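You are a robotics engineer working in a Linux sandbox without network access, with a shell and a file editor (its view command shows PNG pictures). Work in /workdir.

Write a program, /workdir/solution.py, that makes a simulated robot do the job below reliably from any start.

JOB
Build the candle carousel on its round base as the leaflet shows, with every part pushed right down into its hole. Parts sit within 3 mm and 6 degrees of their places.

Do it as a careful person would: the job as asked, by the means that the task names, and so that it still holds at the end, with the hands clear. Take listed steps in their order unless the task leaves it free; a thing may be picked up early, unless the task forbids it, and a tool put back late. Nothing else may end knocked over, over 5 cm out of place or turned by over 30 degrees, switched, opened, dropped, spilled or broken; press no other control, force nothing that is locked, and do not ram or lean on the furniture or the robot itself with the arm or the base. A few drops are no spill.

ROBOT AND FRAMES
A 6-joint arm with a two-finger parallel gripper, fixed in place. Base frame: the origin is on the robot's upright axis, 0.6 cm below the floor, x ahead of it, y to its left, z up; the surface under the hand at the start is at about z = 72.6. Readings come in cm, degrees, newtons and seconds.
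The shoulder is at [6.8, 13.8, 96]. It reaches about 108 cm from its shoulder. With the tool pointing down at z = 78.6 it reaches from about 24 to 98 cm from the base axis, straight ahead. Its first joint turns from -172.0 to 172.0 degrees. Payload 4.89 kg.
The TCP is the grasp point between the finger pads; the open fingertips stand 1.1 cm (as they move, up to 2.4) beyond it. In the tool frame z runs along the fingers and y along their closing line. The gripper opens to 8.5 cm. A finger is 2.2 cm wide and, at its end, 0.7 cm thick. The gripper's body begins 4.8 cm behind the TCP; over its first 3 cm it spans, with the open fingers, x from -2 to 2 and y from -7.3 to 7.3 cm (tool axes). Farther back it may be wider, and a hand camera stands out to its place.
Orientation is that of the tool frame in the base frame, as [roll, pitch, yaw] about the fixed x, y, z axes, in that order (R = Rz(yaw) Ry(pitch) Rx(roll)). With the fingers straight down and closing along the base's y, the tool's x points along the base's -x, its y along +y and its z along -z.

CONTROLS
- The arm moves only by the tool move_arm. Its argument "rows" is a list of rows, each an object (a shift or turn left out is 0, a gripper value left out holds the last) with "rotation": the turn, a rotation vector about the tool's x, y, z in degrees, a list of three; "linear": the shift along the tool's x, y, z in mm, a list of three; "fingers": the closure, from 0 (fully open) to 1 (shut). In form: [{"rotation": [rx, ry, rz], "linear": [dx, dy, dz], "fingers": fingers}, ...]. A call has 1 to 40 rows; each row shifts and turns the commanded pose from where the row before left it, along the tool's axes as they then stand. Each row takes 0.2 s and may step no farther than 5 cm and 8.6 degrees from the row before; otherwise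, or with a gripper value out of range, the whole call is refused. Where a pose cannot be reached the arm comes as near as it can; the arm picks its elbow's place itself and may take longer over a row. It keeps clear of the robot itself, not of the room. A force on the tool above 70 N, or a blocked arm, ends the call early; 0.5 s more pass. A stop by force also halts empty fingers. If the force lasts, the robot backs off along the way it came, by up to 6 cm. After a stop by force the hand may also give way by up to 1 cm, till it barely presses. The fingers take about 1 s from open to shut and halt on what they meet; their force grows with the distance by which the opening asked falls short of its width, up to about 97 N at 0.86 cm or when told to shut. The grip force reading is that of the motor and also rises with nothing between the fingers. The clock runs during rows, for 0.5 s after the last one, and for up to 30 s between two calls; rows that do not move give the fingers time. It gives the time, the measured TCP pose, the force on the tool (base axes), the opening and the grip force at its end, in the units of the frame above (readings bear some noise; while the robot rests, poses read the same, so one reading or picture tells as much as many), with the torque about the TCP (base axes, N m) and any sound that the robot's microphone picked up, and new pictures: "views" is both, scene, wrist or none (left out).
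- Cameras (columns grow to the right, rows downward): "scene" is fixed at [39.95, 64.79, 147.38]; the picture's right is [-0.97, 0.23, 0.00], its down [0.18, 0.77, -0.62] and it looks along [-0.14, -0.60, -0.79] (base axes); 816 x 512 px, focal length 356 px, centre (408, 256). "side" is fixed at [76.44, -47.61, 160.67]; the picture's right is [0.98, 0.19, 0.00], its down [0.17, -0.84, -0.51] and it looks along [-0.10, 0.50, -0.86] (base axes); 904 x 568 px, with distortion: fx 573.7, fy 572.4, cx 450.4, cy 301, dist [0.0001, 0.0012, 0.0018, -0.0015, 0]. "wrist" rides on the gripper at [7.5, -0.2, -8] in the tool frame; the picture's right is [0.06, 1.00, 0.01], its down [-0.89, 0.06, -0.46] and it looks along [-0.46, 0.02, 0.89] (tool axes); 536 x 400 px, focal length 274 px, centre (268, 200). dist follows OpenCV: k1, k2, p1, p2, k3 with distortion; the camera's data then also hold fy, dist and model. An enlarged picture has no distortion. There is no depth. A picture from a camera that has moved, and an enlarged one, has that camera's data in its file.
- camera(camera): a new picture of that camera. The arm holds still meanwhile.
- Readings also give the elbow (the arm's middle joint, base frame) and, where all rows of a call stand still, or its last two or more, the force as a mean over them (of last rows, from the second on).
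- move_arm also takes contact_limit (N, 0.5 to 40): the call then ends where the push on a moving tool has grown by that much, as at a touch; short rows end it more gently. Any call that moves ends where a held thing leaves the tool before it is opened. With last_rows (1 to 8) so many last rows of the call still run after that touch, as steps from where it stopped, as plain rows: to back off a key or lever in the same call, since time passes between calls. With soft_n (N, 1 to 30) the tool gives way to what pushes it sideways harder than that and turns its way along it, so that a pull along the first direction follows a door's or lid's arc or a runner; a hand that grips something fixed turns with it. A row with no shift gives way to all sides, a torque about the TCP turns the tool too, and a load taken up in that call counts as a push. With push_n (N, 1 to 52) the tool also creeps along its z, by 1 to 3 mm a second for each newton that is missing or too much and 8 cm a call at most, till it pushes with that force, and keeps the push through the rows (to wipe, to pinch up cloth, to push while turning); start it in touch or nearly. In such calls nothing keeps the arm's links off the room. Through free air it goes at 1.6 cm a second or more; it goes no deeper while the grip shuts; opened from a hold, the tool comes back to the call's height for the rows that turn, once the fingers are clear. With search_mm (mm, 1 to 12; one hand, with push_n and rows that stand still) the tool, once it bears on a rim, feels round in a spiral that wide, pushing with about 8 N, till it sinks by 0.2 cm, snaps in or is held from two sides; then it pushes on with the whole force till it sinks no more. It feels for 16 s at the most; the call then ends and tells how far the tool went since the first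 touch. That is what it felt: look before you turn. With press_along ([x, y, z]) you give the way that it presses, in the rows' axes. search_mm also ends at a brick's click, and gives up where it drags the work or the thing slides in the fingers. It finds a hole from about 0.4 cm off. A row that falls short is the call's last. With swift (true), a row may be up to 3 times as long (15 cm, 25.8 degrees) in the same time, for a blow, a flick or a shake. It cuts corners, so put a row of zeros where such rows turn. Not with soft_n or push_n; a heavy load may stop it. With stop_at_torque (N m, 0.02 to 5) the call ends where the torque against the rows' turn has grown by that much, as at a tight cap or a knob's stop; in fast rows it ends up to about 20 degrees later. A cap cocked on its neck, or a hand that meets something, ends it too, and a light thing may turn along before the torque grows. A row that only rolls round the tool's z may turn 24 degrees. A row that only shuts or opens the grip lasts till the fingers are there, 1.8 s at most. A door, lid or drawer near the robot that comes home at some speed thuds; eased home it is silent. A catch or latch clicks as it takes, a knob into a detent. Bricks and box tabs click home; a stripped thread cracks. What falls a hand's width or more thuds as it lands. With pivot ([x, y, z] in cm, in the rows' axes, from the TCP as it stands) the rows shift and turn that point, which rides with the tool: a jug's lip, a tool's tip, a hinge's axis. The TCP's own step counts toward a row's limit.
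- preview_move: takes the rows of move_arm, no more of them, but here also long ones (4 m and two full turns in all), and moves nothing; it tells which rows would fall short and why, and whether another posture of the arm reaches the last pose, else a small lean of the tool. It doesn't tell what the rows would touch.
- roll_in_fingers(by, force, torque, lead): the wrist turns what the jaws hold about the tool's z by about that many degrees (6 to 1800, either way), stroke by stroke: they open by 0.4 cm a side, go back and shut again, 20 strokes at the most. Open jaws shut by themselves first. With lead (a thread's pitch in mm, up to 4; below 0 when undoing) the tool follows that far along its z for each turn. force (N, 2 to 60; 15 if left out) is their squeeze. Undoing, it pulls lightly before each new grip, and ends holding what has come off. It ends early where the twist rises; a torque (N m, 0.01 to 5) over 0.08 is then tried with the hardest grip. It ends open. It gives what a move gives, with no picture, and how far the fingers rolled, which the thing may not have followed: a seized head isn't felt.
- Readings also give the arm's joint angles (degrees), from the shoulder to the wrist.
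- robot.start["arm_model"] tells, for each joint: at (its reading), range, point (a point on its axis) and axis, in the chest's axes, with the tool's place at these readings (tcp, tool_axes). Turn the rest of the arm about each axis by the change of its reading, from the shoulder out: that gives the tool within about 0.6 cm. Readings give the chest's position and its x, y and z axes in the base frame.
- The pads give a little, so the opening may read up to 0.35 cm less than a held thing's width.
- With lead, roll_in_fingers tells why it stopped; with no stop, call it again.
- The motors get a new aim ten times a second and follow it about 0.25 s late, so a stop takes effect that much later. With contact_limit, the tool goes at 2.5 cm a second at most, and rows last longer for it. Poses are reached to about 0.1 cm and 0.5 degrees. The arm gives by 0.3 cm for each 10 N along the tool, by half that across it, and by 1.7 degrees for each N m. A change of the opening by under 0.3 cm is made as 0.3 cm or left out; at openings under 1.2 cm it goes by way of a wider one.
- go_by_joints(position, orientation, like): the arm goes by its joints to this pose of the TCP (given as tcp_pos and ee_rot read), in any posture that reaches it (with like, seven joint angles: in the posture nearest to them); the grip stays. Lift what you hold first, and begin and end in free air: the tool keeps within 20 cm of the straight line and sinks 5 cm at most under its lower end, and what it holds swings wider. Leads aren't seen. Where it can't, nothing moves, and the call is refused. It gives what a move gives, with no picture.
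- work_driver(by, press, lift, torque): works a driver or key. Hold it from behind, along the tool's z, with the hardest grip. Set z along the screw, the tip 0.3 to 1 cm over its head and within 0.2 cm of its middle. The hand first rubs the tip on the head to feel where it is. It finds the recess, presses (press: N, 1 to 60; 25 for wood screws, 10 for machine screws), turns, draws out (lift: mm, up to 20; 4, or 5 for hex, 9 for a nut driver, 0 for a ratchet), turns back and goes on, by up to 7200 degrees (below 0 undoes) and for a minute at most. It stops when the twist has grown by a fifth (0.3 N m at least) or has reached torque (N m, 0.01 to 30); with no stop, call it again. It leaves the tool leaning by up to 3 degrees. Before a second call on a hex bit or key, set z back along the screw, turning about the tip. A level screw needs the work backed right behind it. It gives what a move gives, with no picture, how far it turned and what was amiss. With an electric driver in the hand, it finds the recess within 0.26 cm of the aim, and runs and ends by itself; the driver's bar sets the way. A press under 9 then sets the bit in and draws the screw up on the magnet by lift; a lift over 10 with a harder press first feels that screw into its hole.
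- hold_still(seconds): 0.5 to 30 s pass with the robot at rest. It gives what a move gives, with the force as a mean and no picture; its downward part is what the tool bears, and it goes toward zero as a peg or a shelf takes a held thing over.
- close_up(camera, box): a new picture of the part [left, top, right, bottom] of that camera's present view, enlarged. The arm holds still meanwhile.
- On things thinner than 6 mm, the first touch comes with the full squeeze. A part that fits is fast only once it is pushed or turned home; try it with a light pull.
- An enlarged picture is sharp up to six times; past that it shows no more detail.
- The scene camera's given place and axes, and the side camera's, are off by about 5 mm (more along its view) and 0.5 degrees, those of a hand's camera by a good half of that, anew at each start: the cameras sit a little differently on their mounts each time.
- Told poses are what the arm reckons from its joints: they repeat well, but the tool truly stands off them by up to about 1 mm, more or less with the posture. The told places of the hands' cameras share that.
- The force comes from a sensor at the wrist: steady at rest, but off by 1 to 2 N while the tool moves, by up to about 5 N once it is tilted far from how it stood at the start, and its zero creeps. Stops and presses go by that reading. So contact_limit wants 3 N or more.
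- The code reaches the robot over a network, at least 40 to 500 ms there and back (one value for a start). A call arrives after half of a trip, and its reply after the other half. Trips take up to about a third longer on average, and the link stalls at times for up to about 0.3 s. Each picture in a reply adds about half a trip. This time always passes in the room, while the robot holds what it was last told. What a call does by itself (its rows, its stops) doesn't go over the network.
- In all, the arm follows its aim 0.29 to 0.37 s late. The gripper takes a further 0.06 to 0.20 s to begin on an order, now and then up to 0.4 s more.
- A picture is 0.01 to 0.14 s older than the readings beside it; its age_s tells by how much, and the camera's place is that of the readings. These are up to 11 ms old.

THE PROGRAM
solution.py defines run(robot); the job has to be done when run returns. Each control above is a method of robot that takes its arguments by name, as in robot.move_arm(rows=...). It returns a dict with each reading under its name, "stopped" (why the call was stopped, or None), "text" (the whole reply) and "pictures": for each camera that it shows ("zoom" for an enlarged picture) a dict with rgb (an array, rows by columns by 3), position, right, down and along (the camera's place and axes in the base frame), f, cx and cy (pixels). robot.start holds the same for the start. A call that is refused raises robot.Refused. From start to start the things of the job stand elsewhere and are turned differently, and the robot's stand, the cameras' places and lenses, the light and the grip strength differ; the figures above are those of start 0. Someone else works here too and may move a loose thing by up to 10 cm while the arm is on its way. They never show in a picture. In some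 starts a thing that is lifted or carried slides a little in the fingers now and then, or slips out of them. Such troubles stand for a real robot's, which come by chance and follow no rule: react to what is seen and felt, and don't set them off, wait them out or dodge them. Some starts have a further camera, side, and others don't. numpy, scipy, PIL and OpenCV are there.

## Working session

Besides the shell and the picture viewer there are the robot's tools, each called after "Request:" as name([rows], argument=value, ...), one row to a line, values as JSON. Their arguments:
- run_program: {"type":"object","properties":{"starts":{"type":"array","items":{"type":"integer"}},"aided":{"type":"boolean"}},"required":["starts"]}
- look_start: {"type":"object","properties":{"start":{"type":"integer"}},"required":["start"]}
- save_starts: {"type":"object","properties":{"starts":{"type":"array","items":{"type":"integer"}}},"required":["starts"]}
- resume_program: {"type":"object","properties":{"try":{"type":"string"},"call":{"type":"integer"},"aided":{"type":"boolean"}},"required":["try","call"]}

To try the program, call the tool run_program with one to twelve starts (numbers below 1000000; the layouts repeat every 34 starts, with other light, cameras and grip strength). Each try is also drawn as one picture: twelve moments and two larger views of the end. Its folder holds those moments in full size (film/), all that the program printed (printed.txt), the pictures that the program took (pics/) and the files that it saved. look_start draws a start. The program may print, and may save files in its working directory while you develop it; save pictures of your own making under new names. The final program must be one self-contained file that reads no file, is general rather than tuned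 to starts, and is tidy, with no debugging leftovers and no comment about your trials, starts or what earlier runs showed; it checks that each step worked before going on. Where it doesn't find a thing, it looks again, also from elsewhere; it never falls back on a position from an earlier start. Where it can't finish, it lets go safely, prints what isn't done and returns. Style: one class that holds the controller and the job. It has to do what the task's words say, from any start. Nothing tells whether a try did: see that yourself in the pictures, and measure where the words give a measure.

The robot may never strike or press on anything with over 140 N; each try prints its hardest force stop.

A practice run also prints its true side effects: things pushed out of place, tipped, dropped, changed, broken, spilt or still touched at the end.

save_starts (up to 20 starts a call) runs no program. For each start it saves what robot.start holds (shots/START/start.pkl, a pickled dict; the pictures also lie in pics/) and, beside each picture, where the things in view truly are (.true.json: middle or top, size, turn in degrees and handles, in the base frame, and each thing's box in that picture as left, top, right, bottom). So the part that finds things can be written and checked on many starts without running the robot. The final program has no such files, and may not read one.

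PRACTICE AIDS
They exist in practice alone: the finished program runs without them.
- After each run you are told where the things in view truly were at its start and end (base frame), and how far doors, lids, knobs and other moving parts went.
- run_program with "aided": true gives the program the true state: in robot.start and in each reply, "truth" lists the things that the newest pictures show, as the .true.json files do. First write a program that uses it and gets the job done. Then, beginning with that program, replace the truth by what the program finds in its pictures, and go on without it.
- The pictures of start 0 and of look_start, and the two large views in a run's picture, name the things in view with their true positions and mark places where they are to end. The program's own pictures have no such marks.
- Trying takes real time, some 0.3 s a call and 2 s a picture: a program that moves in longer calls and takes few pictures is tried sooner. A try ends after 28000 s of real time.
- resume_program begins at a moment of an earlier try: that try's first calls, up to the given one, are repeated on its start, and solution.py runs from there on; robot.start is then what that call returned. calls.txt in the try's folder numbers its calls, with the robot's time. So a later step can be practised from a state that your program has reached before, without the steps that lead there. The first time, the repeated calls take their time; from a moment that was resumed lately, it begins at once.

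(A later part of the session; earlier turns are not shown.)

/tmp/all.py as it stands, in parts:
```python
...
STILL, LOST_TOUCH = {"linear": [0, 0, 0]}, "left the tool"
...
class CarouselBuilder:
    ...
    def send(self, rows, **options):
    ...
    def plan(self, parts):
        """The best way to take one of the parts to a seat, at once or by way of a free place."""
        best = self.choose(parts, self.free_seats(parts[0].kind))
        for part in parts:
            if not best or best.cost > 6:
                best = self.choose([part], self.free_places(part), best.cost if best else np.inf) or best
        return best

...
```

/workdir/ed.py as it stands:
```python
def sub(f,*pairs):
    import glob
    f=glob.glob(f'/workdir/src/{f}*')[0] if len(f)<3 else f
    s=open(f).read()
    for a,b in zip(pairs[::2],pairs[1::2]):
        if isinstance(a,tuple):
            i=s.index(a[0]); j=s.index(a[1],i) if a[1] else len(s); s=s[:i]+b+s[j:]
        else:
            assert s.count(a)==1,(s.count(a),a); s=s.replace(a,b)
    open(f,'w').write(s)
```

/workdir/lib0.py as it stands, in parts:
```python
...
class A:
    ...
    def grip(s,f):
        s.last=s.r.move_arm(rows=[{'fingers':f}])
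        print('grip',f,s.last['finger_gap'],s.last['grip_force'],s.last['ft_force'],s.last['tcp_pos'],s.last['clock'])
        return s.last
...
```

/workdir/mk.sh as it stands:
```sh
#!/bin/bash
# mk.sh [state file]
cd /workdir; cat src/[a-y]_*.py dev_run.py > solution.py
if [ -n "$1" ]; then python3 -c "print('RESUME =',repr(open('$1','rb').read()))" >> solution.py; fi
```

Request:
run_program(starts=[7005,7006,7008,7009,7011,7012,7014,7015,7016], aided=true)

```text
start 7005: the program ran to its end; ended at 1227 s after 675 calls; force stops 0; side effects: none; picture: runs/050_start7005/film.png
truly, at the start (base frame, cm): carousel turntable middle [80.9, 5.2, 82.8], turned -173.0 degrees; small turned tree middle [48.5, 1.0, 75.7], turned -1.0 degrees; small turned tree middle [34.8, 14.4, 74.9], turned 172.0 degrees; small turned tree middle [54.2, 3.0, 75.7], turned -124.0 degrees; turned pillar middle [81.7, -4.8, 80.8], turned 71.0 degrees; turned pillar middle [86.6, -1.2, 80.8], turned 2.0 degrees; turned pillar middle [84.8, -9.1, 80.8], turned 74.0 degrees; turned pillar middle [89.8, -5.5, 80.8], turned -88.0 degrees; carousel cross middle [70.0, -13.4, 73.3], turned 94.0 degrees; thin candle middle [41.3, 16.8, 76.7], turned 119.0 degrees; thin candle middle [45.6, 19.9, 76.7], turned -46.0 degrees; thin candle middle [58.2, 29.1, 76.7], turned -177.0 degrees; thin candle middle [62.5, 32.2, 76.7], turned 168.0 degrees; vane hub middle [57.5, -3.6, 74.8], turned 110.0 degrees; wooden vane middle [34.0, 25.2, 75.0], turned 126.0 degrees; wooden vane middle [38.6, 28.5, 75.0], turned 126.0 degrees
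truly, at the end (base frame, cm): carousel turntable middle [62.7, 12.9, 83.4], turned -174.0 degrees; small turned tree middle [62.3, 15.9, 78.0], turned 158.0 degrees; small turned tree middle [60.2, 11.1, 78.0], turned -29.0 degrees; small turned tree middle [65.6, 11.6, 78.0], turned -67.0 degrees; turned pillar middle [63.8, 19.4, 80.8], turned -180.0 degrees; turned pillar middle [56.1, 13.9, 80.8], turned 30.0 degrees; turned pillar middle [69.2, 11.9, 80.8], turned 110.0 degrees; turned pillar middle [61.7, 6.4, 80.8], turned -32.0 degrees; carousel cross middle [62.7, 12.9, 87.4], turned 81.0 degrees; thin candle middle [57.5, 19.9, 78.4], turned 161.0 degrees; thin candle middle [55.6, 7.8, 78.4], turned 73.0 degrees; thin candle middle [69.8, 18.0, 78.4], turned 85.0 degrees; thin candle middle [67.8, 5.8, 78.4], turned -44.0 degrees; vane hub middle [62.7, 12.9, 93.5], turned 128.0 degrees; wooden vane middle [60.5, 7.2, 93.9], turned -112.0 degrees; wooden vane middle [66.5, 8.1, 93.9], turned -52.0 degrees
The carousel is built.

start 7006: the program ran to its end; ended at 1398 s after 720 calls; force stops 0; side effects: none; picture: runs/050_start7006/film.png
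truly, at the start (base frame, cm): carousel turntable middle [78.9, 28.4, 83.2], turned -38.0 degrees; small turned tree middle [32.2, 23.0, 75.0], turned 150.0 degrees; small turned tree middle [45.7, 16.2, 75.9], turned 162.0 degrees; small turned tree middle [52.0, 14.7, 76.2], turned -38.0 degrees; turned pillar middle [82.6, 18.8, 81.1], turned 103.0 degrees; turned pillar middle [86.5, 23.7, 81.1], turned 47.0 degrees; turned pillar middle [87.0, 15.4, 81.1], turned -112.0 degrees; turned pillar middle [90.8, 20.4, 81.1], turned -131.0 degrees; carousel cross middle [72.4, 5.0, 73.3], turned 40.0 degrees; thin candle middle [36.5, 28.5, 76.8], turned 41.0 degrees; thin candle middle [39.8, 32.8, 76.8], turned 28.0 degrees; thin candle middle [51.5, 43.7, 76.8], turned -98.0 degrees; thin candle middle [50.2, 50.0, 76.8], turned 86.0 degrees; vane hub middle [59.7, 9.4, 74.9], turned -100.0 degrees; wooden vane middle [26.9, 34.7, 75.1], turned 142.0 degrees; wooden vane middle [30.5, 39.2, 75.1], turned 142.0 degrees
truly, at the end (base frame, cm): carousel turntable middle [58.8, 30.9, 83.8], turned -38.0 degrees; small turned tree middle [56.8, 28.3, 78.2], turned -46.0 degrees; small turned tree middle [57.6, 33.8, 78.2], turned -39.0 degrees; small turned tree middle [62.0, 30.3, 78.2], turned 21.0 degrees; turned pillar middle [52.0, 29.9, 81.1], turned 127.0 degrees; turned pillar middle [58.0, 37.5, 81.1], turned 45.0 degrees; turned pillar middle [59.6, 24.1, 81.1], turned 152.0 degrees; turned pillar middle [65.5, 31.7, 81.1], turned -154.0 degrees; carousel cross middle [58.8, 30.8, 88.0], turned 97.0 degrees; thin candle middle [65.9, 25.3, 78.7], turned -107.0 degrees; thin candle middle [53.2, 23.7, 78.7], turned 140.0 degrees; thin candle middle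 [64.3, 37.9, 78.7], turned -150.0 degrees; thin candle middle [51.7, 36.3, 78.7], turned 138.0 degrees; vane hub middle [58.8, 30.9, 94.1], turned -96.0 degrees; wooden vane middle [58.1, 24.7, 94.7], turned -96.0 degrees; wooden vane middle [63.9, 27.2, 94.7], turned -36.0 degrees
The carousel is built.

start 7008: the program ran to its end; ended at 1308 s after 705 calls; force stops 0; side effects: none; picture: runs/050_start7008/film.png
truly, at the start (base frame, cm): carousel turntable middle [77.4, 45.6, 82.2], turned 104.0 degrees; small turned tree middle [40.0, 53.6, 75.1], turned -84.0 degrees; small turned tree middle [63.8, 61.7, 75.1], turned -51.0 degrees; small turned tree middle [39.1, 34.4, 74.2], turned 72.0 degrees; turned pillar middle [80.9, 36.2, 80.2], turned -83.0 degrees; turned pillar middle [84.7, 41.1, 80.2], turned 108.0 degrees; turned pillar middle [85.1, 32.9, 80.2], turned -164.0 degrees; turned pillar middle [88.9, 37.7, 80.2], turned 140.0 degrees; carousel cross middle [70.0, 22.7, 72.6], turned 19.0 degrees; thin candle middle [34.4, 43.7, 76.0], turned 147.0 degrees; thin candle middle [39.2, 50.2, 76.0], turned -126.0 degrees; thin candle middle [48.9, 62.5, 76.0], turned 158.0 degrees; thin candle middle [52.2, 66.7, 76.0], turned -137.0 degrees; vane hub middle [59.1, 27.7, 74.2], turned 133.0 degrees; wooden vane middle [29.5, 41.7, 72.5], turned 110.0 degrees; wooden vane middle [22.6, 58.9, 73.9], turned -17.0 degrees
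truly, at the end (base frame, cm): carousel turntable middle [57.8, 48.2, 82.8], turned 85.0 degrees; small turned tree middle [56.5, 51.0, 77.3], turned -72.0 degrees; small turned tree middle [60.9, 48.0, 77.3], turned -9.0 degrees; small turned tree middle [56.0, 45.6, 77.3], turned -142.0 degrees; turned pillar middle [58.6, 41.6, 80.2], turned -36.0 degrees; turned pillar middle [51.2, 47.4, 80.2], turned 90.0 degrees; turned pillar middle [57.0, 54.9, 80.2], turned -78.0 degrees; turned pillar middle [64.4, 49.1, 80.2], turned -173.0 degrees; carousel cross middle [57.9, 48.3, 86.8], turned 7.0 degrees; thin candle middle [50.9, 53.6, 77.8], turned -177.0 degrees; thin candle middle [64.7, 42.7, 77.8], turned -99.0 degrees; thin candle middle [63.2, 55.1, 77.8], turned 135.0 degrees; thin candle middle [52.4, 41.3, 77.8], turned -28.0 degrees; vane hub middle [57.8, 48.2, 92.9], turned 145.0 degrees; wooden vane middle [52.2, 45.7, 93.4], turned -155.0 degrees; wooden vane middle [62.8, 44.7, 93.4], turned -35.0 degrees
The carousel is built.

start 7009: the program ran to its end; ended at 1349 s after 714 calls; force stops 1, the hardest at 70 N; side effects: none; picture: runs/050_start7009/film.png
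truly, at the start (base frame, cm): carousel turntable middle [78.7, 49.8, 84.0], turned 86.0 degrees; small turned tree middle [46.3, 56.7, 76.7], turned -95.0 degrees; small turned tree middle [42.5, 36.1, 75.8], turned -44.0 degrees; small turned tree middle [53.4, 27.7, 75.8], turned 15.0 degrees; turned pillar middle [82.7, 40.3, 82.0], turned 22.0 degrees; turned pillar middle [86.4, 45.4, 82.0], turned -46.0 degrees; turned pillar middle [87.1, 37.1, 82.0], turned 13.0 degrees; turned pillar middle [90.8, 42.2, 82.0], turned 143.0 degrees; carousel cross middle [74.2, 27.0, 74.2], turned 105.0 degrees; thin candle middle [36.4, 48.5, 77.7], turned 116.0 degrees; thin candle middle [42.2, 52.2, 77.7], turned -168.0 degrees; thin candle middle [49.0, 65.9, 77.7], turned 80.0 degrees; thin candle middle [52.2, 70.3, 77.7], turned 82.0 degrees; vane hub middle [59.0, 33.5, 75.8], turned 122.0 degrees; wooden vane middle [36.9, 41.0, 73.9], turned -31.0 degrees; wooden vane middle [28.6, 55.7, 74.4], turned 49.0 degrees
truly, at the end (base frame, cm): carousel turntable middle [58.5, 51.5, 84.6], turned 84.0 degrees; small turned tree middle [57.2, 54.4, 79.0], turned -112.0 degrees; small turned tree middle [56.6, 49.0, 79.0], turned 37.0 degrees; small turned tree middle [61.7, 51.2, 79.0], turned 128.0 degrees; turned pillar middle [57.5, 58.3, 82.0], turned 38.0 degrees; turned pillar middle [51.8, 50.4, 82.0], turned -62.0 degrees; turned pillar middle [65.2, 52.6, 82.0], turned -68.0 degrees; turned pillar middle [59.6, 44.8, 82.0], turned -169.0 degrees; carousel cross middle [58.5, 51.5, 88.8], turned 99.0 degrees; thin candle middle [65.8, 46.3, 79.5], turned -133.0 degrees; thin candle middle [63.8, 58.8, 79.5], turned 64.0 degrees; thin candle middle [51.3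, 56.8, 79.5], turned 79.0 degrees; thin candle middle [53.3, 44.3, 79.5], turned -178.0 degrees; vane hub middle [58.5, 51.5, 94.9], turned 142.0 degrees; wooden vane middle [52.7, 49.2, 95.5], turned -158.0 degrees; wooden vane middle [57.6, 45.3, 95.5], turned -98.0 degrees
The carousel is built.

start 7011: the program ran to its end; ended at 1395 s after 698 calls; force stops 0; side effects: none; picture: runs/050_start7011/film.png
truly, at the start (base frame, cm): carousel turntable middle [75.4, 29.8, 82.5], turned -40.0 degrees; small turned tree middle [22.5, 32.3, 74.7], turned 165.0 degrees; small turned tree middle [47.1, 11.7, 74.7], turned -150.0 degrees; small turned tree middle [68.4, 45.3, 74.7], turned -60.0 degrees; turned pillar middle [78.5, 20.5, 80.5], turned -40.0 degrees; turned pillar middle [82.4, 25.1, 80.5], turned 48.0 degrees; turned pillar middle [82.5, 17.1, 80.5], turned 25.0 degrees; turned pillar middle [86.4, 21.7, 80.5], turned 80.0 degrees; carousel cross middle [68.5, 7.6, 73.1], turned -177.0 degrees; thin candle middle [34.7, 31.6, 76.4], turned -108.0 degrees; thin candle middle [38.1, 35.6, 76.4], turned 10.0 degrees; thin candle middle [46.5, 49.2, 76.4], turned 89.0 degrees; thin candle middle [49.6, 53.2, 76.4], turned 79.0 degrees; vane hub middle [53.7, 13.0, 74.6], turned -115.0 degrees; wooden vane middle [17.9, 41.4, 74.0], turned -18.0 degrees; wooden vane middle [29.4, 42.1, 74.7], turned 140.0 degrees
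truly, at the end (base frame, cm): carousel turntable middle [56.2, 32.9, 83.1], turned -40.0 degrees; small turned tree middle [54.2, 30.6, 77.7], turned -56.0 degrees; small turned tree middle [55.1, 35.8, 77.7], turned -101.0 degrees; small turned tree middle [59.2, 32.4, 77.7], turned -18.0 degrees; turned pillar middle [49.7, 32.5, 80.5], turned 62.0 degrees; turned pillar middle [55.7, 39.4, 80.5], turned 51.0 degrees; turned pillar middle [56.7, 26.5, 80.5], turned 0.0 degrees; turned pillar middle [62.7, 33.5, 80.5], turned 49.0 degrees; carousel cross middle [56.2, 33.0, 87.1], turned -176.0 degrees; thin candle middle [61.7, 39.5, 78.2], turned -129.0 degrees; thin candle middle [50.6, 26.3, 78.2], turned -90.0 degrees; thin candle middle [62.8, 27.4, 78.2], turned 87.0 degrees; thin candle middle [49.7, 38.5, 78.2], turned 118.0 degrees; vane hub middle [56.1, 32.9, 93.0], turned -102.0 degrees; wooden vane middle [50.4, 31.1, 93.4], turned -162.0 degrees; wooden vane middle [54.8, 27.0, 93.5], turned -102.0 degrees
The carousel is built.

start 7012: the program ran to its end; ended at 1239 s after 702 calls; force stops 0; side effects: none; picture: runs/050_start7012/film.png
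truly, at the start (base frame, cm): carousel turntable middle [69.5, 47.3, 81.5], turned 130.0 degrees; small turned tree middle [45.1, 24.9, 73.9], turned -92.0 degrees; small turned tree middle [13.9, 45.4, 73.9], turned 141.0 degrees; small turned tree middle [47.6, 29.1, 74.7], turned 97.0 degrees; turned pillar middle [73.9, 38.9, 79.6], turned -32.0 degrees; turned pillar middle [77.0, 43.8, 79.6], turned 7.0 degrees; turned pillar middle [78.2, 36.2, 79.6], turned 57.0 degrees; turned pillar middle [81.3, 41.1, 79.6], turned 171.0 degrees; carousel cross middle [65.2, 25.4, 72.4], turned 123.0 degrees; thin candle middle [32.8, 43.3, 75.6], turned 91.0 degrees; thin candle middle [33.1, 47.7, 75.6], turned -163.0 degrees; thin candle middle [40.9, 60.3, 75.6], turned 56.0 degrees; thin candle middle [43.6, 64.6, 75.6], turned -58.0 degrees; vane hub middle [38.1, 29.3, 73.0], turned -123.0 degrees; wooden vane middle [21.0, 48.2, 74.0], turned 148.0 degrees; wooden vane middle [37.0, 54.3, 72.6], turned -132.0 degrees
truly, at the end (base frame, cm): carousel turntable middle [50.8, 47.7, 82.0], turned 89.0 degrees; small turned tree middle [49.4, 50.2, 76.9], turned -40.0 degrees; small turned tree middle [49.2, 45.1, 76.9], turned 4.0 degrees; small turned tree middle [53.7, 47.6, 76.9], turned 134.0 degrees; turned pillar middle [56.9, 49.0, 79.6], turned -66.0 degrees; turned pillar middle [49.4, 53.8, 79.6], turned 6.0 degrees; turned pillar middle [52.2, 41.5, 79.6], turned -52.0 degrees; turned pillar middle [44.6, 46.2, 79.6], turned 177.0 degrees; carousel cross middle [50.8, 47.7, 85.9], turned 103.0 degrees; thin candle middle [43.7, 52.1, 77.3], turned 79.0 degrees; thin candle middle [57.8, 43.3, 77.3], turned -172.0 degrees; thin candle middle [55.2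, 54.7, 77.3], turned -15.0 degrees; thin candle middle [46.3, 40.6, 77.3], turned 61.0 degrees; vane hub middle [50.8, 47.7, 91.6], turned -90.0 degrees; wooden vane middle [55.9, 50.6, 92.1], turned 30.0 degrees; wooden vane middle [50.8, 53.5, 92.2], turned 90.0 degrees
The carousel is built.

start 7014: the program ran to its end; ended at 1421 s after 778 calls; force stops 0; side effects: none; picture: runs/050_start7014/film.png
truly, at the start (base frame, cm): carousel turntable middle [83.9, 23.0, 81.9], turned -4.0 degrees; small turned tree middle [40.4, 30.6, 75.0], turned 50.0 degrees; small turned tree middle [53.5, 12.3, 74.2], turned -50.0 degrees; small turned tree middle [45.1, 25.6, 75.0], turned 94.0 degrees; turned pillar middle [85.1, 13.5, 80.0], turned 116.0 degrees; turned pillar middle [89.8, 17.2, 80.0], turned -7.0 degrees; turned pillar middle [88.4, 9.4, 80.0], turned 151.0 degrees; turned pillar middle [93.0, 13.1, 80.0], turned 118.0 degrees; carousel cross middle [74.5, 4.7, 72.6], turned 72.0 degrees; thin candle middle [42.8, 33.9, 75.9], turned 163.0 degrees; thin candle middle [46.8, 36.7, 75.9], turned -175.0 degrees; thin candle middle [59.3, 46.4, 75.9], turned 101.0 degrees; thin candle middle [64.9, 48.3, 75.9], turned -128.0 degrees; vane hub middle [60.6, 13.1, 74.1], turned -99.0 degrees; wooden vane middle [37.7, 40.2, 74.3], turned 129.0 degrees; wooden vane middle [36.8, 53.4, 72.0], turned -136.0 degrees
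truly, at the end (base frame, cm): carousel turntable middle [66.1, 29.7, 82.5], turned -51.0 degrees; small turned tree middle [63.7, 27.8, 77.2], turned -35.0 degrees; small turned tree middle [65.6, 32.6, 77.2], turned -2.0 degrees; small turned tree middle [68.9, 28.6, 77.2], turned 97.0 degrees; turned pillar middle [59.7, 30.3, 80.0], turned 150.0 degrees; turned pillar middle [66.8, 36.0, 80.0], turned -7.0 degrees; turned pillar middle [65.4, 23.3, 80.0], turned 48.0 degrees; turned pillar middle [72.4, 29.0, 80.0], turned 179.0 degrees; carousel cross middle [66.2, 29.6, 86.4], turned 174.0 degrees; thin candle middle [71.3, 23.1, 77.6], turned 126.0 degrees; thin candle middle [72.6, 34.9, 77.6], turned -78.0 degrees; thin candle middle [60.7, 36.2, 77.6], turned -91.0 degrees; thin candle middle [59.3, 24.3, 77.6], turned -20.0 degrees; vane hub middle [66.2, 29.7, 92.2], turned -109.0 degrees; wooden vane middle [62.3, 34.1, 92.8], turned 131.0 degrees; wooden vane middle [60.4, 28.5, 92.8], turned -169.0 degrees
the fingers didn't get the vane
The carousel is built.

start 7015: the program ran to its end; ended at 1253 s after 662 calls; force stops 0; side effects: none; picture: runs/050_start7015/film.png
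truly, at the start (base frame, cm): carousel turntable middle [81.5, 24.4, 83.6], turned 74.0 degrees; small turned tree middle [72.5, 41.4, 76.5], turned -114.0 degrees; small turned tree middle [39.9, 28.4, 76.5], turned 133.0 degrees; small turned tree middle [45.4, 19.9, 76.5], turned 127.0 degrees; turned pillar middle [83.1, 14.4, 81.6], turned -50.0 degrees; turned pillar middle [87.8, 18.4, 81.6], turned -109.0 degrees; turned pillar middle [86.5, 10.3, 81.6], turned -50.0 degrees; turned pillar middle [91.3, 14.3, 81.6], turned 147.0 degrees; carousel cross middle [71.1, 6.2, 74.0], turned -167.0 degrees; thin candle middle [40.8, 33.3, 77.4], turned -61.0 degrees; thin candle middle [47.3, 35.4, 77.4], turned -42.0 degrees; thin candle middle [58.3, 44.2, 77.4], turned -39.0 degrees; thin candle middle [61.1, 50.3, 77.4], turned -150.0 degrees; vane hub middle [60.4, 10.4, 75.5], turned 162.0 degrees; wooden vane middle [30.3, 41.9, 74.7], turned 102.0 degrees; wooden vane middle [37.3, 44.8, 75.7], turned 130.0 degrees
truly, at the end (base frame, cm): carousel turntable middle [62.7, 30.9, 84.2], turned 71.0 degrees; small turned tree middle [65.7, 29.8, 78.7], turned -85.0 degrees; small turned tree middle [60.4, 28.8, 78.7], turned 34.0 degrees; small turned tree middle [62.1, 33.9, 78.7], turned 158.0 degrees; turned pillar middle [56.0, 31.4, 81.6], turned -52.0 degrees; turned pillar middle [69.3, 30.3, 81.6], turned -124.0 degrees; turned pillar middle [62.1, 24.2, 81.6], turned -7.0 degrees; turned pillar middle [63.3, 37.5, 81.6], turned 133.0 degrees; carousel cross middle [62.8, 30.9, 88.3], turned 175.0 degrees; thin candle middle [68.4, 24.1, 79.2], turned 159.0 degrees; thin candle middle [57.0, 37.6, 79.2], turned -40.0 degrees; thin candle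 middle [69.5, 36.5, 79.2], turned -101.0 degrees; thin candle middle [56.0, 25.2, 79.2], turned -66.0 degrees; vane hub middle [62.7, 30.8, 94.3], turned -168.0 degrees; wooden vane middle [64.7, 36.7, 95.0], turned 72.0 degrees; wooden vane middle [66.8, 26.2, 94.9], turned -48.0 degrees
The carousel is built.

start 7016: the program ran to its end; ended at 1173 s after 661 calls; force stops 0; side effects: none; picture: runs/050_start7016/film.png
truly, at the start (base frame, cm): carousel turntable middle [83.9, 6.3, 83.5], turned -52.0 degrees; small turned tree middle [39.7, 12.6, 76.3], turned 74.0 degrees; small turned tree middle [50.6, -0.5, 76.3], turned 92.0 degrees; small turned tree middle [43.0, 6.2, 75.4], turned 59.0 degrees; turned pillar middle [85.2, -3.8, 81.5], turned 118.0 degrees; turned pillar middle [90.1, 0.1, 81.5], turned -79.0 degrees; turned pillar middle [88.6, -8.1, 81.5], turned 38.0 degrees; turned pillar middle [93.5, -4.2, 81.5], turned 16.0 degrees; carousel cross middle [70.5, -13.9, 73.8], turned 21.0 degrees; thin candle middle [40.2, 17.2, 77.2], turned -35.0 degrees; thin candle middle [47.3, 20.0, 77.2], turned -110.0 degrees; thin candle middle [57.5, 31.7, 77.2], turned -175.0 degrees; thin candle middle [64.1, 33.2, 77.2], turned 74.0 degrees; vane hub middle [57.9, -5.9, 75.3], turned -84.0 degrees; wooden vane middle [35.3, 24.8, 75.5], turned 128.0 degrees; wooden vane middle [39.8, 28.4, 75.5], turned 128.0 degrees
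truly, at the end (base frame, cm): carousel turntable middle [65.1, 13.5, 84.1], turned -52.0 degrees; small turned tree middle [62.5, 11.5, 78.6], turned -17.0 degrees; small turned tree middle [64.6, 16.6, 78.6], turned 134.0 degrees; small turned tree middle [67.9, 12.3, 78.6], turned -9.0 degrees; turned pillar middle [58.3, 14.3, 81.5], turned 155.0 degrees; turned pillar middle [71.8, 12.7, 81.5], turned -108.0 degrees; turned pillar middle [64.3, 6.8, 81.5], turned -51.0 degrees; turned pillar middle [65.9, 20.2, 81.5], turned -17.0 degrees; carousel cross middle [65.1, 13.5, 88.3], turned 83.0 degrees; thin candle middle [59.6, 20.5, 79.0], turned 28.0 degrees; thin candle middle [58.1, 7.9, 79.0], turned 175.0 degrees; thin candle middle [70.6, 6.5, 79.0], turned 157.0 degrees; thin candle middle [72.1, 18.9, 79.0], turned 58.0 degrees; vane hub middle [65.0, 13.5, 94.4], turned -51.0 degrees; wooden vane middle [58.9, 12.5, 94.9], turned -171.0 degrees; wooden vane middle [62.8, 7.7, 95.0], turned -111.0 degrees
The carousel is built.
```

```bash
cd /workdir; for d in runs/050_*; do echo $d $(tail -1 $d/log.txt); done; grep -n -B8 -A4 "force on\|70 N\|by force" runs/050_start7009/log.txt | cut -c1-220 | head -40; python3 lg.py 050_start7014 | cut -c1-260 | tail -12
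```

```text
runs/050_start7005 TRUTH tu0 tr0 tr0 tr0 pi0 pi0 pi0 pi0 cr0 ca1 ca1 ca0 ca0 hu1 va4 va4
runs/050_start7006 TRUTH tu0 tr0 tr0 tr0 pi0 pi0 pi0 pi0 cr0 ca1 ca0 ca0 ca0 hu0 va3 va3
runs/050_start7008 TRUTH tu0 tr0 tr0 tr0 pi0 pi0 pi0 pi0 cr0 ca0 ca0 ca0 ca0 hu0 va3 va3
runs/050_start7009 TRUTH tu0 tr0 tr0 tr0 pi0 pi0 pi0 pi0 cr0 ca1 ca0 ca1 ca0 hu0 va3 va3
runs/050_start7011 TRUTH tu0 tr0 tr0 tr0 pi0 pi0 pi0 pi0 cr0 ca0 ca1 ca0 ca0 hu1 va4 va4
runs/050_start7012 TRUTH tu0 tr0 tr0 tr0 pi0 pi0 pi0 pi0 cr0 ca0 ca1 ca0 ca0 hu0 va3 va3
runs/050_start7014 TRUTH tu0 tr0 tr0 tr0 pi0 pi0 pi0 pi1 cr0 ca1 ca0 ca0 ca0 hu1 va2 va2
runs/050_start7015 TRUTH tu0 tr0 tr0 tr0 pi0 pi0 pi0 pi0 cr0 ca1 ca0 ca0 ca0 hu1 va3 va4
runs/050_start7016 TRUTH tu0 tr0 tr0 tr0 pi0 pi0 pi0 pi0 cr0 ca1 ca0 ca1 ca1 hu0 va3 va3
322-299 c669 down nudge=[0.00 0.00 0.00] off=[0.00 0.02 -1.33] force=[-0.22 -0.33 0.86]
323-300 c670 push off=[0.02 -0.01 -0.12] force=[-0.37 -1.05 4.98]
324-301 c671 push off=[0.02 -0.01 -0.13] force=[-0.41 -0.91 5.95]
325-302 c672 ease off=0.02 force=[-0.12 -0.23 2.56]
326-303 c675 holder support=0.74 samples=96 move=[0.04 -0.09 0.01] turn=[0.10 0.09 0.19]
327-304 c675 seated support=[0.70] off=[-0.03 -0.02 0.10] turn=[-1.92 4.94 0.61]
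328-== vane 5 call 675 parts 20 real 1974 cpu 227
329-305 c680 before support=0.82 move=[0.06 0.00 0.00] tilt=15.58 cost=6.28 skew=45.00 grip=[-1.95 0.42 2.47] axis=[-0.00 -0.71 -0.71]
330:306 c683 NOTE stopped=stopped in row 3: the force on the tool passed its limit at 70 N (the readings are from after the stop); the commanded pose is now the measured one
331-307 c683 shut error=[0.08 -0.05 -0.38] gap=-0.54 force=[0.43 -1.55 1.87] squeeze=38.10
332-308 c685 grip slid=False support=[0.45 0.61] move=[0.05 -0.00 -0.00] turn=[-1.29 2.05 1.54]
333-309 c688 grip slid=False support=[0.69 0.69] move=[0.02 0.00 0.00] turn=[-0.13 -0.04 -0.11]
334-310 c690 holder support=0.46 samples=25 move=[-0.04 0.08 -0.00] turn=[0.03 0.02 -0.92]
vane0 c502 #236 t4 $2.3 d-1.29 p-0.10/6 s0.60
vane1 c525 #247 t3 $2.6 d-1.27 p-0.12/6 p-0.12/7 s0.69
vane2 c551 #259 t3 $2.6 d-1.31 p-0.10/7 s0.69
vane3 c573 #270 t4 $2.7 d-1.27 p-0.09/6 p-0.11/8 s0.70
vane4 c598 #282 t2 $5.8 skew25.00 d-1.10 p0.06/6 p0.05/7 s0.72
vane5 c622 #294 t31 $6.0 295 c628 TROUBLE what=the fingers didn't get the vane
vane5 c628 #317 SORT n19 
vane5 c694 #318 t31 $6.8 d-1.09 p0.09/7 s0.84 #350 SORT n20 ca0.14
None20 c729 parts 20 real 2158 cpu 327 351 c730 NOTE top=0.83 down=0.01 p0.02/12 #375 SORT n20 
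None20 c752 parts 20 real 2240 cpu 348 376 c753 NOTE top=0.79 down=0.02 p0.04/13 #400 SORT n20 
None20 c775 parts 20 real 2316 cpu 369
None20 c778 parts 20 real 2329 cpu 369
```

```bash
cd /workdir && grep -B1 "passed its limit" runs/0[345]*/log.txt | cut -c1-230; echo; grep -h -A1 "before.*skew=[1-9]" runs/0[345]*/log.txt | grep -v "^--" | paste - - | sed -E 's/.*skew=([0-9.]+) grip=(\[[^]]*\]) axis=(\[[^]]*\]).*shut (.*)/\1 \2 \3 \4/' | cut -c1-170 | sort -n
```

```text
runs/038_start374/log.txt-== cross 0 call 692 parts 20 real 1453 cpu 221
runs/038_start374/log.txt:262 c695 NOTE stopped=stopped in row 14: the force on the tool passed its limit at 108 N (the readings are from after the stop); the commanded pose is now the measured one
runs/038_start374/log.txt:263 c695 TROUBLE what=the arm didn't arrive (stopped in row 14: the force on the tool passed its limit at 108 N (the readings are from after the stop); the commanded pose is now the measured one)
--
runs/038_start374/log.txt-== cross 0 call 700 parts 20 real 1485 cpu 222
runs/038_start374/log.txt:266 c703 NOTE stopped=stopped in row 13: the force on the tool passed its limit at 88 N (the readings are from after the stop); the commanded pose is now the measured one heard=thud
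runs/038_start374/log.txt:267 c703 TROUBLE what=the arm didn't arrive (stopped in row 13: the force on the tool passed its limit at 88 N (the readings are from after the stop); the commanded pose is now the measured one)
--
runs/038_start374/log.txt-== cross 0 call 708 parts 20 real 1508 cpu 223
runs/038_start374/log.txt:270 c711 NOTE stopped=stopped in row 14: the force on the tool passed its limit at 91 N (the readings are from after the stop); the commanded pose is now the measured one
runs/038_start374/log.txt:271 c711 TROUBLE what=the arm didn't arrive (stopped in row 14: the force on the tool passed its limit at 91 N (the readings are from after the stop); the commanded pose is now the measured one)
--
runs/038_start374/log.txt-== cross 0 call 716 parts 20 real 1537 cpu 223
runs/038_start374/log.txt:274 c719 NOTE stopped=stopped in row 17: the force on the tool passed its limit at 77 N (the readings are from after the stop); the commanded pose is now the measured one
runs/038_start374/log.txt:275 c719 TROUBLE what=the arm didn't arrive (stopped in row 17: the force on the tool passed its limit at 77 N (the readings are from after the stop); the commanded pose is now the measured one)
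--
runs/038_start374/log.txt-== cross 0 call 724 parts 20 real 1568 cpu 224
runs/038_start374/log.txt:278 c727 NOTE stopped=stopped in row 19: the force on the tool passed its limit at 86 N (the readings are from after the stop); the commanded pose is now the measured one
runs/038_start374/log.txt:279 c728 TROUBLE what=the arm didn't arrive (stopped in row 19: the force on the tool passed its limit at 86 N (the readings are from after the stop); the commanded pose is now the measured one)
--
runs/038_start374/log.txt-== cross 0 call 733 parts 20 real 1608 cpu 225
runs/038_start374/log.txt:282 c736 NOTE stopped=stopped in row 17: the force on the tool passed its limit at 75 N (the readings are from after the stop); the commanded pose is now the measured one
runs/038_start374/log.txt:283 c736 TROUBLE what=the arm didn't arrive (stopped in row 17: the force on the tool passed its limit at 75 N (the readings are from after the stop); the commanded pose is now the measured one)
--
runs/038_start374/log.txt-== cross 0 call 741 parts 20 real 1643 cpu 226
runs/038_start374/log.txt:286 c744 NOTE stopped=stopped in row 21: the force on the tool passed its limit at 84 N (the readings are from after the stop); the commanded pose is now the measured one
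runs/038_start374/log.txt:287 c745 TROUBLE what=the arm didn't arrive (stopped in row 21: the force on the tool passed its limit at 84 N (the readings are from after the stop); the commanded pose is now the measured one)
--
runs/044_start6023/log.txt-285 c993 grip slid=False support=[0.55 0.56] move=[0.01 0.06 0.00] turn=[-0.23 0.64 0.22]
runs/044_start6023/log.txt:286 c995 NOTE stopped=stopped in row 40: the force on the tool passed its limit at 91 N (the readings are from after the stop); the commanded pose is now the measured one
runs/044_start6023/log.txt:287 c995 TROUBLE what=the arm didn't arrive (stopped in row 40: the force on the tool passed its limit at 91 N (the readings are from after the stop); the commanded pose is now the measured one)
--
runs/050_start7009/log.txt-305 c680 before support=0.82 move=[0.06 0.00 0.00] tilt=15.58 cost=6.28 skew=45.00 grip=[-1.95 0.42 2.47] axis=[-0.00 -0.71 -0.71]
runs/050_start7009/log.txt:306 c683 NOTE stopped=stopped in row 3: the force on the tool passed its limit at 70 N (the readings are from after the stop); the commanded pose is now the measured one

25.00 [-1.81 0.24 2.55] [-0.00 -0.42 -0.91] error=[-0.02 -0.03 -0.15] gap=-0.42 force=[-0.98 -0.56 1.74] squeeze=81.30
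25.00 [-1.85 -0.06 2.32] [-0.00 -0.42 -0.91] error=[-0.04 0.04 -0.23] gap=-0.39 force=[-0.24 -0.46 2.16] squeeze=69.70
25.00 [-1.85 -0.06 2.32] [0.00 -0.42 -0.91] error=[-0.06 0.01 -0.23] gap=-0.39 force=[-0.23 -0.20 2.11] squeeze=69.20
25.00 [-1.88 0.24 2.33] [0.00 -0.42 -0.91] error=[-0.03 0.00 -0.20] gap=-0.41 force=[-1.18 -0.45 3.01] squeeze=54.40
25.00 [-1.92 0.25 2.58] [-0.00 -0.42 -0.91] error=[0.03 0.01 -0.32] gap=-0.38 force=[-1.68 1.22 3.37] squeeze=30.70
25.00 [-1.95 -0.25 1.50] [0.00 0.42 0.91] error=[-0.07 0.10 -0.03] gap=-0.40 force=[0.43 -0.02 -0.44] squeeze=61.10
25.00 [-1.95 0.25 2.34] [0.00 -0.42 -0.91] error=[-0.00 -0.03 -0.06] gap=-0.42 force=[0.11 -0.40 1.67] squeeze=69.00
25.00 [-1.95 0.25 2.34] [0.00 -0.42 -0.91] error=[-0.06 0.00 -0.21] gap=-0.42 force=[-0.76 -1.22 2.76] squeeze=69.70
25.00 [1.78 -0.54 1.24] [-0.58 0.42 -0.69] error=[-0.02 0.07 0.00] gap=0.10 force=[0.31 -0.27 1.57] squeeze=56.80
25.00 [1.81 -0.23 2.30] [-0.00 0.42 -0.91] error=[-0.01 -0.02 -0.19] gap=-0.34 force=[-0.13 -0.15 1.76] squeeze=31.30
25.00 [1.81 -0.23 2.30] [-0.00 0.42 -0.91] error=[0.01 0.04 -0.01] gap=-0.40 force=[-0.13 0.45 0.14] squeeze=37.30
25.00 [1.81 -0.24 2.31] [-0.00 0.42 -0.91] error=[0.03 0.03 -0.31] gap=-0.40 force=[0.41 -0.37 3.85] squeeze=79.90
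25.00 [1.83 -0.24 2.31] [-0.00 0.42 -0.91] error=[0.02 0.03 -0.04] gap=-0.38 force=[-1.44 -0.40 0.89] squeeze=21.80
25.00 [1.84 -0.24 2.31] [-0.00 0.42 -0.91] error=[-0.01 -0.04 -0.26] gap=-0.39 force=[2.41 0.71 1.71] squeeze=38.90
25.00 [1.84 -0.24 2.31] [-0.00 0.42 -0.91] error=[0.08 0.02 -0.02] gap=-0.39 force=[1.48 1.25 0.72] squeeze=38.40
25.00 [1.84 0.24 2.31] [-0.00 -0.42 -0.91] error=[0.05 0.06 -0.02] gap=-0.38 force=[0.47 1.14 0.77] squeeze=63.70
25.00 [1.84 0.24 2.56] [-0.00 -0.42 -0.91] error=[-0.01 -0.15 -0.30] gap=-0.35 force=[0.84 2.46 2.25] squeeze=51.70
25.00 [1.85 -0.24 2.32] [-0.00 0.42 -0.91] error=[-0.03 0.01 -0.04] gap=-0.39 force=[0.33 -0.09 0.29] squeeze=69.50
25.00 [1.87 -0.23 2.16] [-0.31 0.42 -0.85] error=[0.01 -0.05 -0.02] gap=-0.37 force=[0.74 -0.37 0.90] squeeze=36.60
25.00 [1.88 -0.24 2.32] [-0.00 0.42 -0.91] error=[-0.05 -0.07 -0.35] gap=-0.41 force=[-0.15 -0.37 5.24] squeeze=56.90
25.00 [1.88 -0.24 2.32] [-0.00 0.42 -0.91] error=[0.02 0.00 -0.14] gap=-0.41 force=[0.21 -1.05 2.41] squeeze=22.90
25.00 [1.88 0.06 2.57] [-0.00 0.42 -0.91] error=[0.03 0.06 -0.28] gap=-0.37 force=[-0.35 0.13 4.78] squeeze=56.50
25.00 [1.89 -0.25 2.33] [-0.00 0.42 -0.91] error=[-0.08 -0.04 -0.24] gap=-0.41 force=[-0.78 0.38 3.96] squeeze=71.70
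25.00 [1.89 -0.25 2.33] [-0.00 0.42 -0.91] error=[0.03 0.02 -0.20] gap=-0.41 force=[-0.62 -0.96 3.65] squeeze=77.70
25.00 [1.89 -0.25 2.33] [-0.00 0.42 -0.91] error=[0.05 -0.07 -0.29] gap=-0.42 force=[-0.08 -1.10 4.04] squeeze=87.40
25.00 [1.90 -0.24 1.90] [-0.31 0.42 -0.85] error=[-0.03 -0.04 -0.21] gap=-0.38 force=[0.88 0.08 1.90] squeeze=21.50
25.00 [1.90 -0.24 2.15] [-0.31 0.42 -0.85] error=[-0.02 -0.09 -0.07] gap=-0.38 force=[0.38 -0.56 1.11] squeeze=94.40
25.00 [1.90 -0.24 2.15] [-0.31 0.42 -0.85] error=[0.08 -0.03 -0.04] gap=-0.39 force=[0.89 -0.93 -0.26] squeeze=38.70
25.00 [1.90 -0.25 2.33] [-0.00 0.42 -0.91] error=[0.05 -0.20 -0.04] gap=-0.38 force=[2.86 2.58 0.35] squeeze=28.60
25.00 [1.91 -0.25 2.33] [-0.00 0.42 -0.91] error=[-0.02 0.01 0.03] gap=-0.42 force=[0.71 0.36 1.59] squeeze=30.10
25.00 [1.95 -0.25 1.90] [-0.31 0.42 -0.85] error=[-0.03 0.07 -0.03] gap=-0.41 force=[-0.07 0.98 0.21] squeeze=42.60
25.00 [1.95 -0.25 1.90] [-0.31 0.42 -0.85] error=[0.03 -0.05 0.03] gap=-0.38 force=[0.46 -1.13 -0.73] squeeze=24.90
25.00 [1.95 -0.25 1.90] [-0.31 0.42 -0.85] error=[0.04 0.03 0.01] gap=-0.41 force=[0.37 -0.85 -0.61] squeeze=25.20
25.00 [1.95 -0.25 2.34] [-0.00 0.42 -0.91] error=[-0.06 -0.02 -0.24] gap=-0.37 force=[-0.21 -0.35 3.25] squeeze=37.80
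30.00 [-8.19 0.30 -0.41] [0.30 -0.50 -0.81] error=[-0.00 -0.05 -0.07] gap=-0.16 force=[-0.75 -0.87 0.33] squeeze=68.10
30.00 [-8.19 0.30 -0.41] [0.30 -0.50 -0.81] error=[0.06 0.03 0.01] gap=-0.12 force=[0.28 -0.18 0.02] squeeze=77.00
30.00 [3.81 -0.29 1.38] [-0.30 0.50 -0.81] error=[-0.09 0.18 -0.29] gap=-1.94 force=[0.72 1.57 2.39] squeeze=43.00
30.00 [3.93 -0.30 1.34] [-0.30 0.50 -0.81] error=[-0.09 0.02 -0.66] gap=-2.06 force=[-0.43 -2.14 8.62] squeeze=81.50
30.00 [3.99 -0.30 2.24] [-0.00 0.50 -0.87] error=[0.01 0.02 -0.02] gap=-0.03 force=[0.14 -0.65 0.43] squeeze=47.50
30.00 [7.63 -0.28 -0.19] [-0.30 0.50 -0.81] error=[0.03 0.03 -0.06] gap=-0.12 force=[0.23 -0.29 -0.07] squeeze=75.50
30.00 [7.64 -0.28 -0.20] [-0.30 0.50 -0.81] error=[-0.01 -0.01 -0.06] gap=-0.09 force=[-0.70 0.15 0.20] squeeze=78.00
45.00 [-1.81 0.39 2.44] [0.00 -0.71 -0.71] error=[-0.02 0.00 0.01] gap=0.02 force=[-0.25 0.38 0.19] squeeze=56.80
45.00 [-1.81 0.39 2.44] [0.00 -0.71 -0.71] error=[-0.03 -0.10 -0.33] gap=-0.25 force=[0.17 -1.26 4.56] squeeze=35.00
45.00 [-1.81 0.39 2.44] [0.00 -0.71 -0.71] error=[-0.04 -0.05 -0.46] gap=-0.52 force=[-2.04 -1.32 6.13] squeeze=80.60
45.00 [-1.89 -0.41 1.89] [0.00 0.71 0.71] error=[-0.04 -0.02 -0.14] gap=-0.58 force=[-0.51 -0.87 2.10] squeeze=71.60
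45.00 [-1.91 0.41 2.46] [0.00 -0.71 -0.71] error=[-0.08 0.02 -0.01] gap=0.01 force=[0.13 0.19 -1.11] squeeze=32.40
45.00 [-1.91 0.41 2.46] [0.00 -0.71 -0.71] error=[0.08 0.00 -0.42] gap=-0.55 force=[0.21 0.65 6.39] squeeze=33.10
45.00 [-1.95 -0.42 1.87] [-0.00 0.71 0.71] error=[-0.01 -0.05 -0.18] gap=-0.58 force=[0.69 0.20 2.28] squeeze=60.50
45.00 [-1.95 -0.43 1.87] [0.00 0.71 0.71] error=[-0.01 -0.07 -0.25] gap=-0.58 force=[0.00 -0.41 2.05] squeeze=60.50
45.00 [-1.95 0.42 2.47] [0.00 -0.71 -0.71] error=[-0.03 -0.04 0.04] gap=0.02 force=[0.38 -0.77 0.66] squeeze=38.20
45.00 [-1.97 0.12 2.03] [0.24 -0.71 -0.66] error=[0.00 0.01 0.00] gap=-0.59 force=[0.56 -0.99 1.61] squeeze=83.10
45.00 [1.83 -0.40 2.20] [-0.00 0.71 -0.71] error=[0.01 0.06 0.00] gap=0.03 force=[0.36 -1.05 0.77] squeeze=92.50
45.00 [1.83 0.40 1.90] [0.00 -0.71 0.71] error=[-0.03 0.01 -0.17] gap=-0.53 force=[-0.78 -0.65 3.57] squeeze=43.00
45.00 [1.86 -0.40 1.80] [-0.24 0.71 -0.66] error=[0.04 0.08 -0.04] gap=0.01 force=[0.88 -0.54 -0.53] squeeze=22.60
45.00 [1.87 -0.40 1.79] [-0.24 0.71 -0.66] error=[-0.04 -0.04 -0.03] gap=0.02 force=[1.30 -0.27 -0.16] squeeze=69.30
45.00 [1.87 -0.70 1.79] [-0.24 0.71 -0.66] error=[0.03 -0.01 0.04] gap=0.02 force=[0.74 -0.66 -0.65] squeeze=70.00
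45.00 [1.88 -0.41 2.46] [-0.00 0.71 -0.71] error=[0.01 0.07 -0.48] gap=-0.36 force=[-0.21 -2.75 6.22] squeeze=44.70
45.00 [1.91 -0.41 2.04] [-0.24 0.71 -0.66] error=[0.02 -0.03 -0.02] gap=-0.58 force=[-0.30 -0.98 0.71] squeeze=71.90
45.00 [1.91 -0.71 1.79] [-0.24 0.71 -0.66] error=[-0.01 -0.02 -0.02] gap=0.06 force=[0.30 -0.12 -0.47] squeeze=85.60
45.00 [1.95 -0.42 2.22] [0.00 0.71 -0.71] error=[-0.04 -0.00 0.01] gap=0.02 force=[0.47 -0.30 0.25] squeeze=70.10
45.00 [1.95 -0.42 2.47] [-0.00 0.71 -0.71] error=[-0.07 -0.02 -0.72] gap=-0.52 force=[0.37 0.13 8.66] squeeze=37.90
45.00 [1.95 -0.42 2.47] [-0.00 0.71 -0.71] error=[-0.15 -0.29 -0.54] gap=-0.39 force=[-0.91 -3.44 7.86] squeeze=65.20
45.00 [1.95 -0.72 2.22] [-0.00 0.71 -0.71] error=[0.02 0.02 -0.11] gap=-0.59 force=[-0.08 0.14 2.76] squeeze=69.60
65.00 [1.83 -0.51 2.29] [-0.00 0.91 -0.42] error=[-0.10 0.03 0.01] gap=-0.16 force=[0.26 -0.74 0.05] squeeze=25.70
65.00 [1.83 -0.51 2.29] [-0.00 0.91 -0.42] error=[0.05 0.01 -0.01] gap=0.01 force=[0.48 -1.58 1.12] squeeze=82.30
65.00 [1.95 -0.54 2.30] [-0.00 0.91 -0.42] error=[-0.00 0.15 -0.08] gap=-0.14 force=[1.29 1.00 1.92] squeeze=70.30
65.00 [1.95 -0.54 2.30] [-0.00 0.91 -0.42] error=[0.03 0.17 -0.21] gap=-0.14 force=[1.51 1.72 2.44] squeeze=70.10
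65.00 [1.95 -0.54 2.30] [0.00 0.91 -0.42] error=[0.01 0.08 -0.21] gap=-0.14 force=[0.07 0.42 1.90] squeeze=69.30
90.00 [-1.74 0.57 2.93] [0.00 -1.00 0.00] error=[-0.00 -0.01 0.01] gap=0.07 force=[-0.47 0.36 -0.03] squeeze=70.00
90.00 [-1.79 0.59 2.70] [0.00 -1.00 0.00] error=[-0.01 -0.01 0.03] gap=0.06 force=[0.30 0.50 -0.40] squeeze=32.70
90.00 [-1.79 0.59 2.70] [0.00 -1.00 0.00] error=[0.02 -0.04 -0.00] gap=0.07 force=[0.20 -0.27 0.65] squeeze=29.30
90.00 [0.22 0.00 2.92] [0.34 -0.00 0.94] error=[0.01 -0.01 0.04] gap=0.03 force=[-3.31 2.49 2.52] squeeze=43.20
90.00 [0.23 0.00 2.93] [0.34 0.00 0.94] error=[0.00 -0.08 0.02] gap=-0.00 force=[1.91 3.27 1.29] squeeze=71.30
90.00 [0.24 0.00 2.96] [0.34 0.00 0.94] error=[0.01 0.02 0.05] gap=0.02 force=[0.23 -0.01 0.37] squeeze=16.10
90.00 [0.67 -1.65 5.51] [0.00 1.00 -0.00] error=[-0.00 0.06 -0.03] gap=0.02 force=[-2.19 -1.33 1.03] squeeze=42.70
90.00 [1.88 -0.88 2.30] [-0.00 1.00 0.00] error=[0.07 -0.01 0.01] gap=0.03 force=[-0.05 -0.44 1.28] squeeze=56.60
90.00 [3.53 -1.60 -0.39] [-0.00 1.00 -0.00] error=[-0.05 0.02 -0.06] gap=0.05 force=[-0.35 -0.71 0.16] squeeze=21.50
90.00 [3.76 -1.60 0.90] [-0.00 1.00 -0.00] error=[-0.01 0.04 0.05] gap=0.05 force=[-0.11 -0.40 0.54] squeeze=21.90
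90.00 [3.86 -1.64 1.70] [-0.00 1.00 -0.00] error=[-0.01 -0.01 0.03] gap=0.03 force=[0.15 0.34 1.24] squeeze=85.30
305 c680 before support=0.82 move=[0.06 0.00 0.00] tilt=15.58 cost=6.28 skew=45.00 grip=[-1.95 0.42 2.47] axis=[-0.00 -0.71 -0.71]	306 c683 NOTE stopped=stopped in row 3:
306 c661 before support=0.31 move=[0.16 0.08 0.00] tilt=17.85 cost=12.40 skew=25.00 grip=[1.89 0.25 2.83] axis=[0.00 -0.42 -0.91]	307 c661 TROUBLE what=the vane isn't whe
```

```bash
cd /workdir && python3 - <<'E'
from ed import sub
sub('n',
'''            self.send((gently + [STILL] if lightly else gently[:2] + [{"fingers": 1.0}]) + [STILL] * 5)
''','''            rows = gently + [STILL] if lightly or plan.grip.skew else gently[:2]
            self.send(rows + ([] if lightly else [{"fingers": 1.0}]) + [STILL] * 5)
''')
E
./mk.sh; rm -rf runs/0[0-2]*/pics runs/03*/pics
```

```text
(no output)
```

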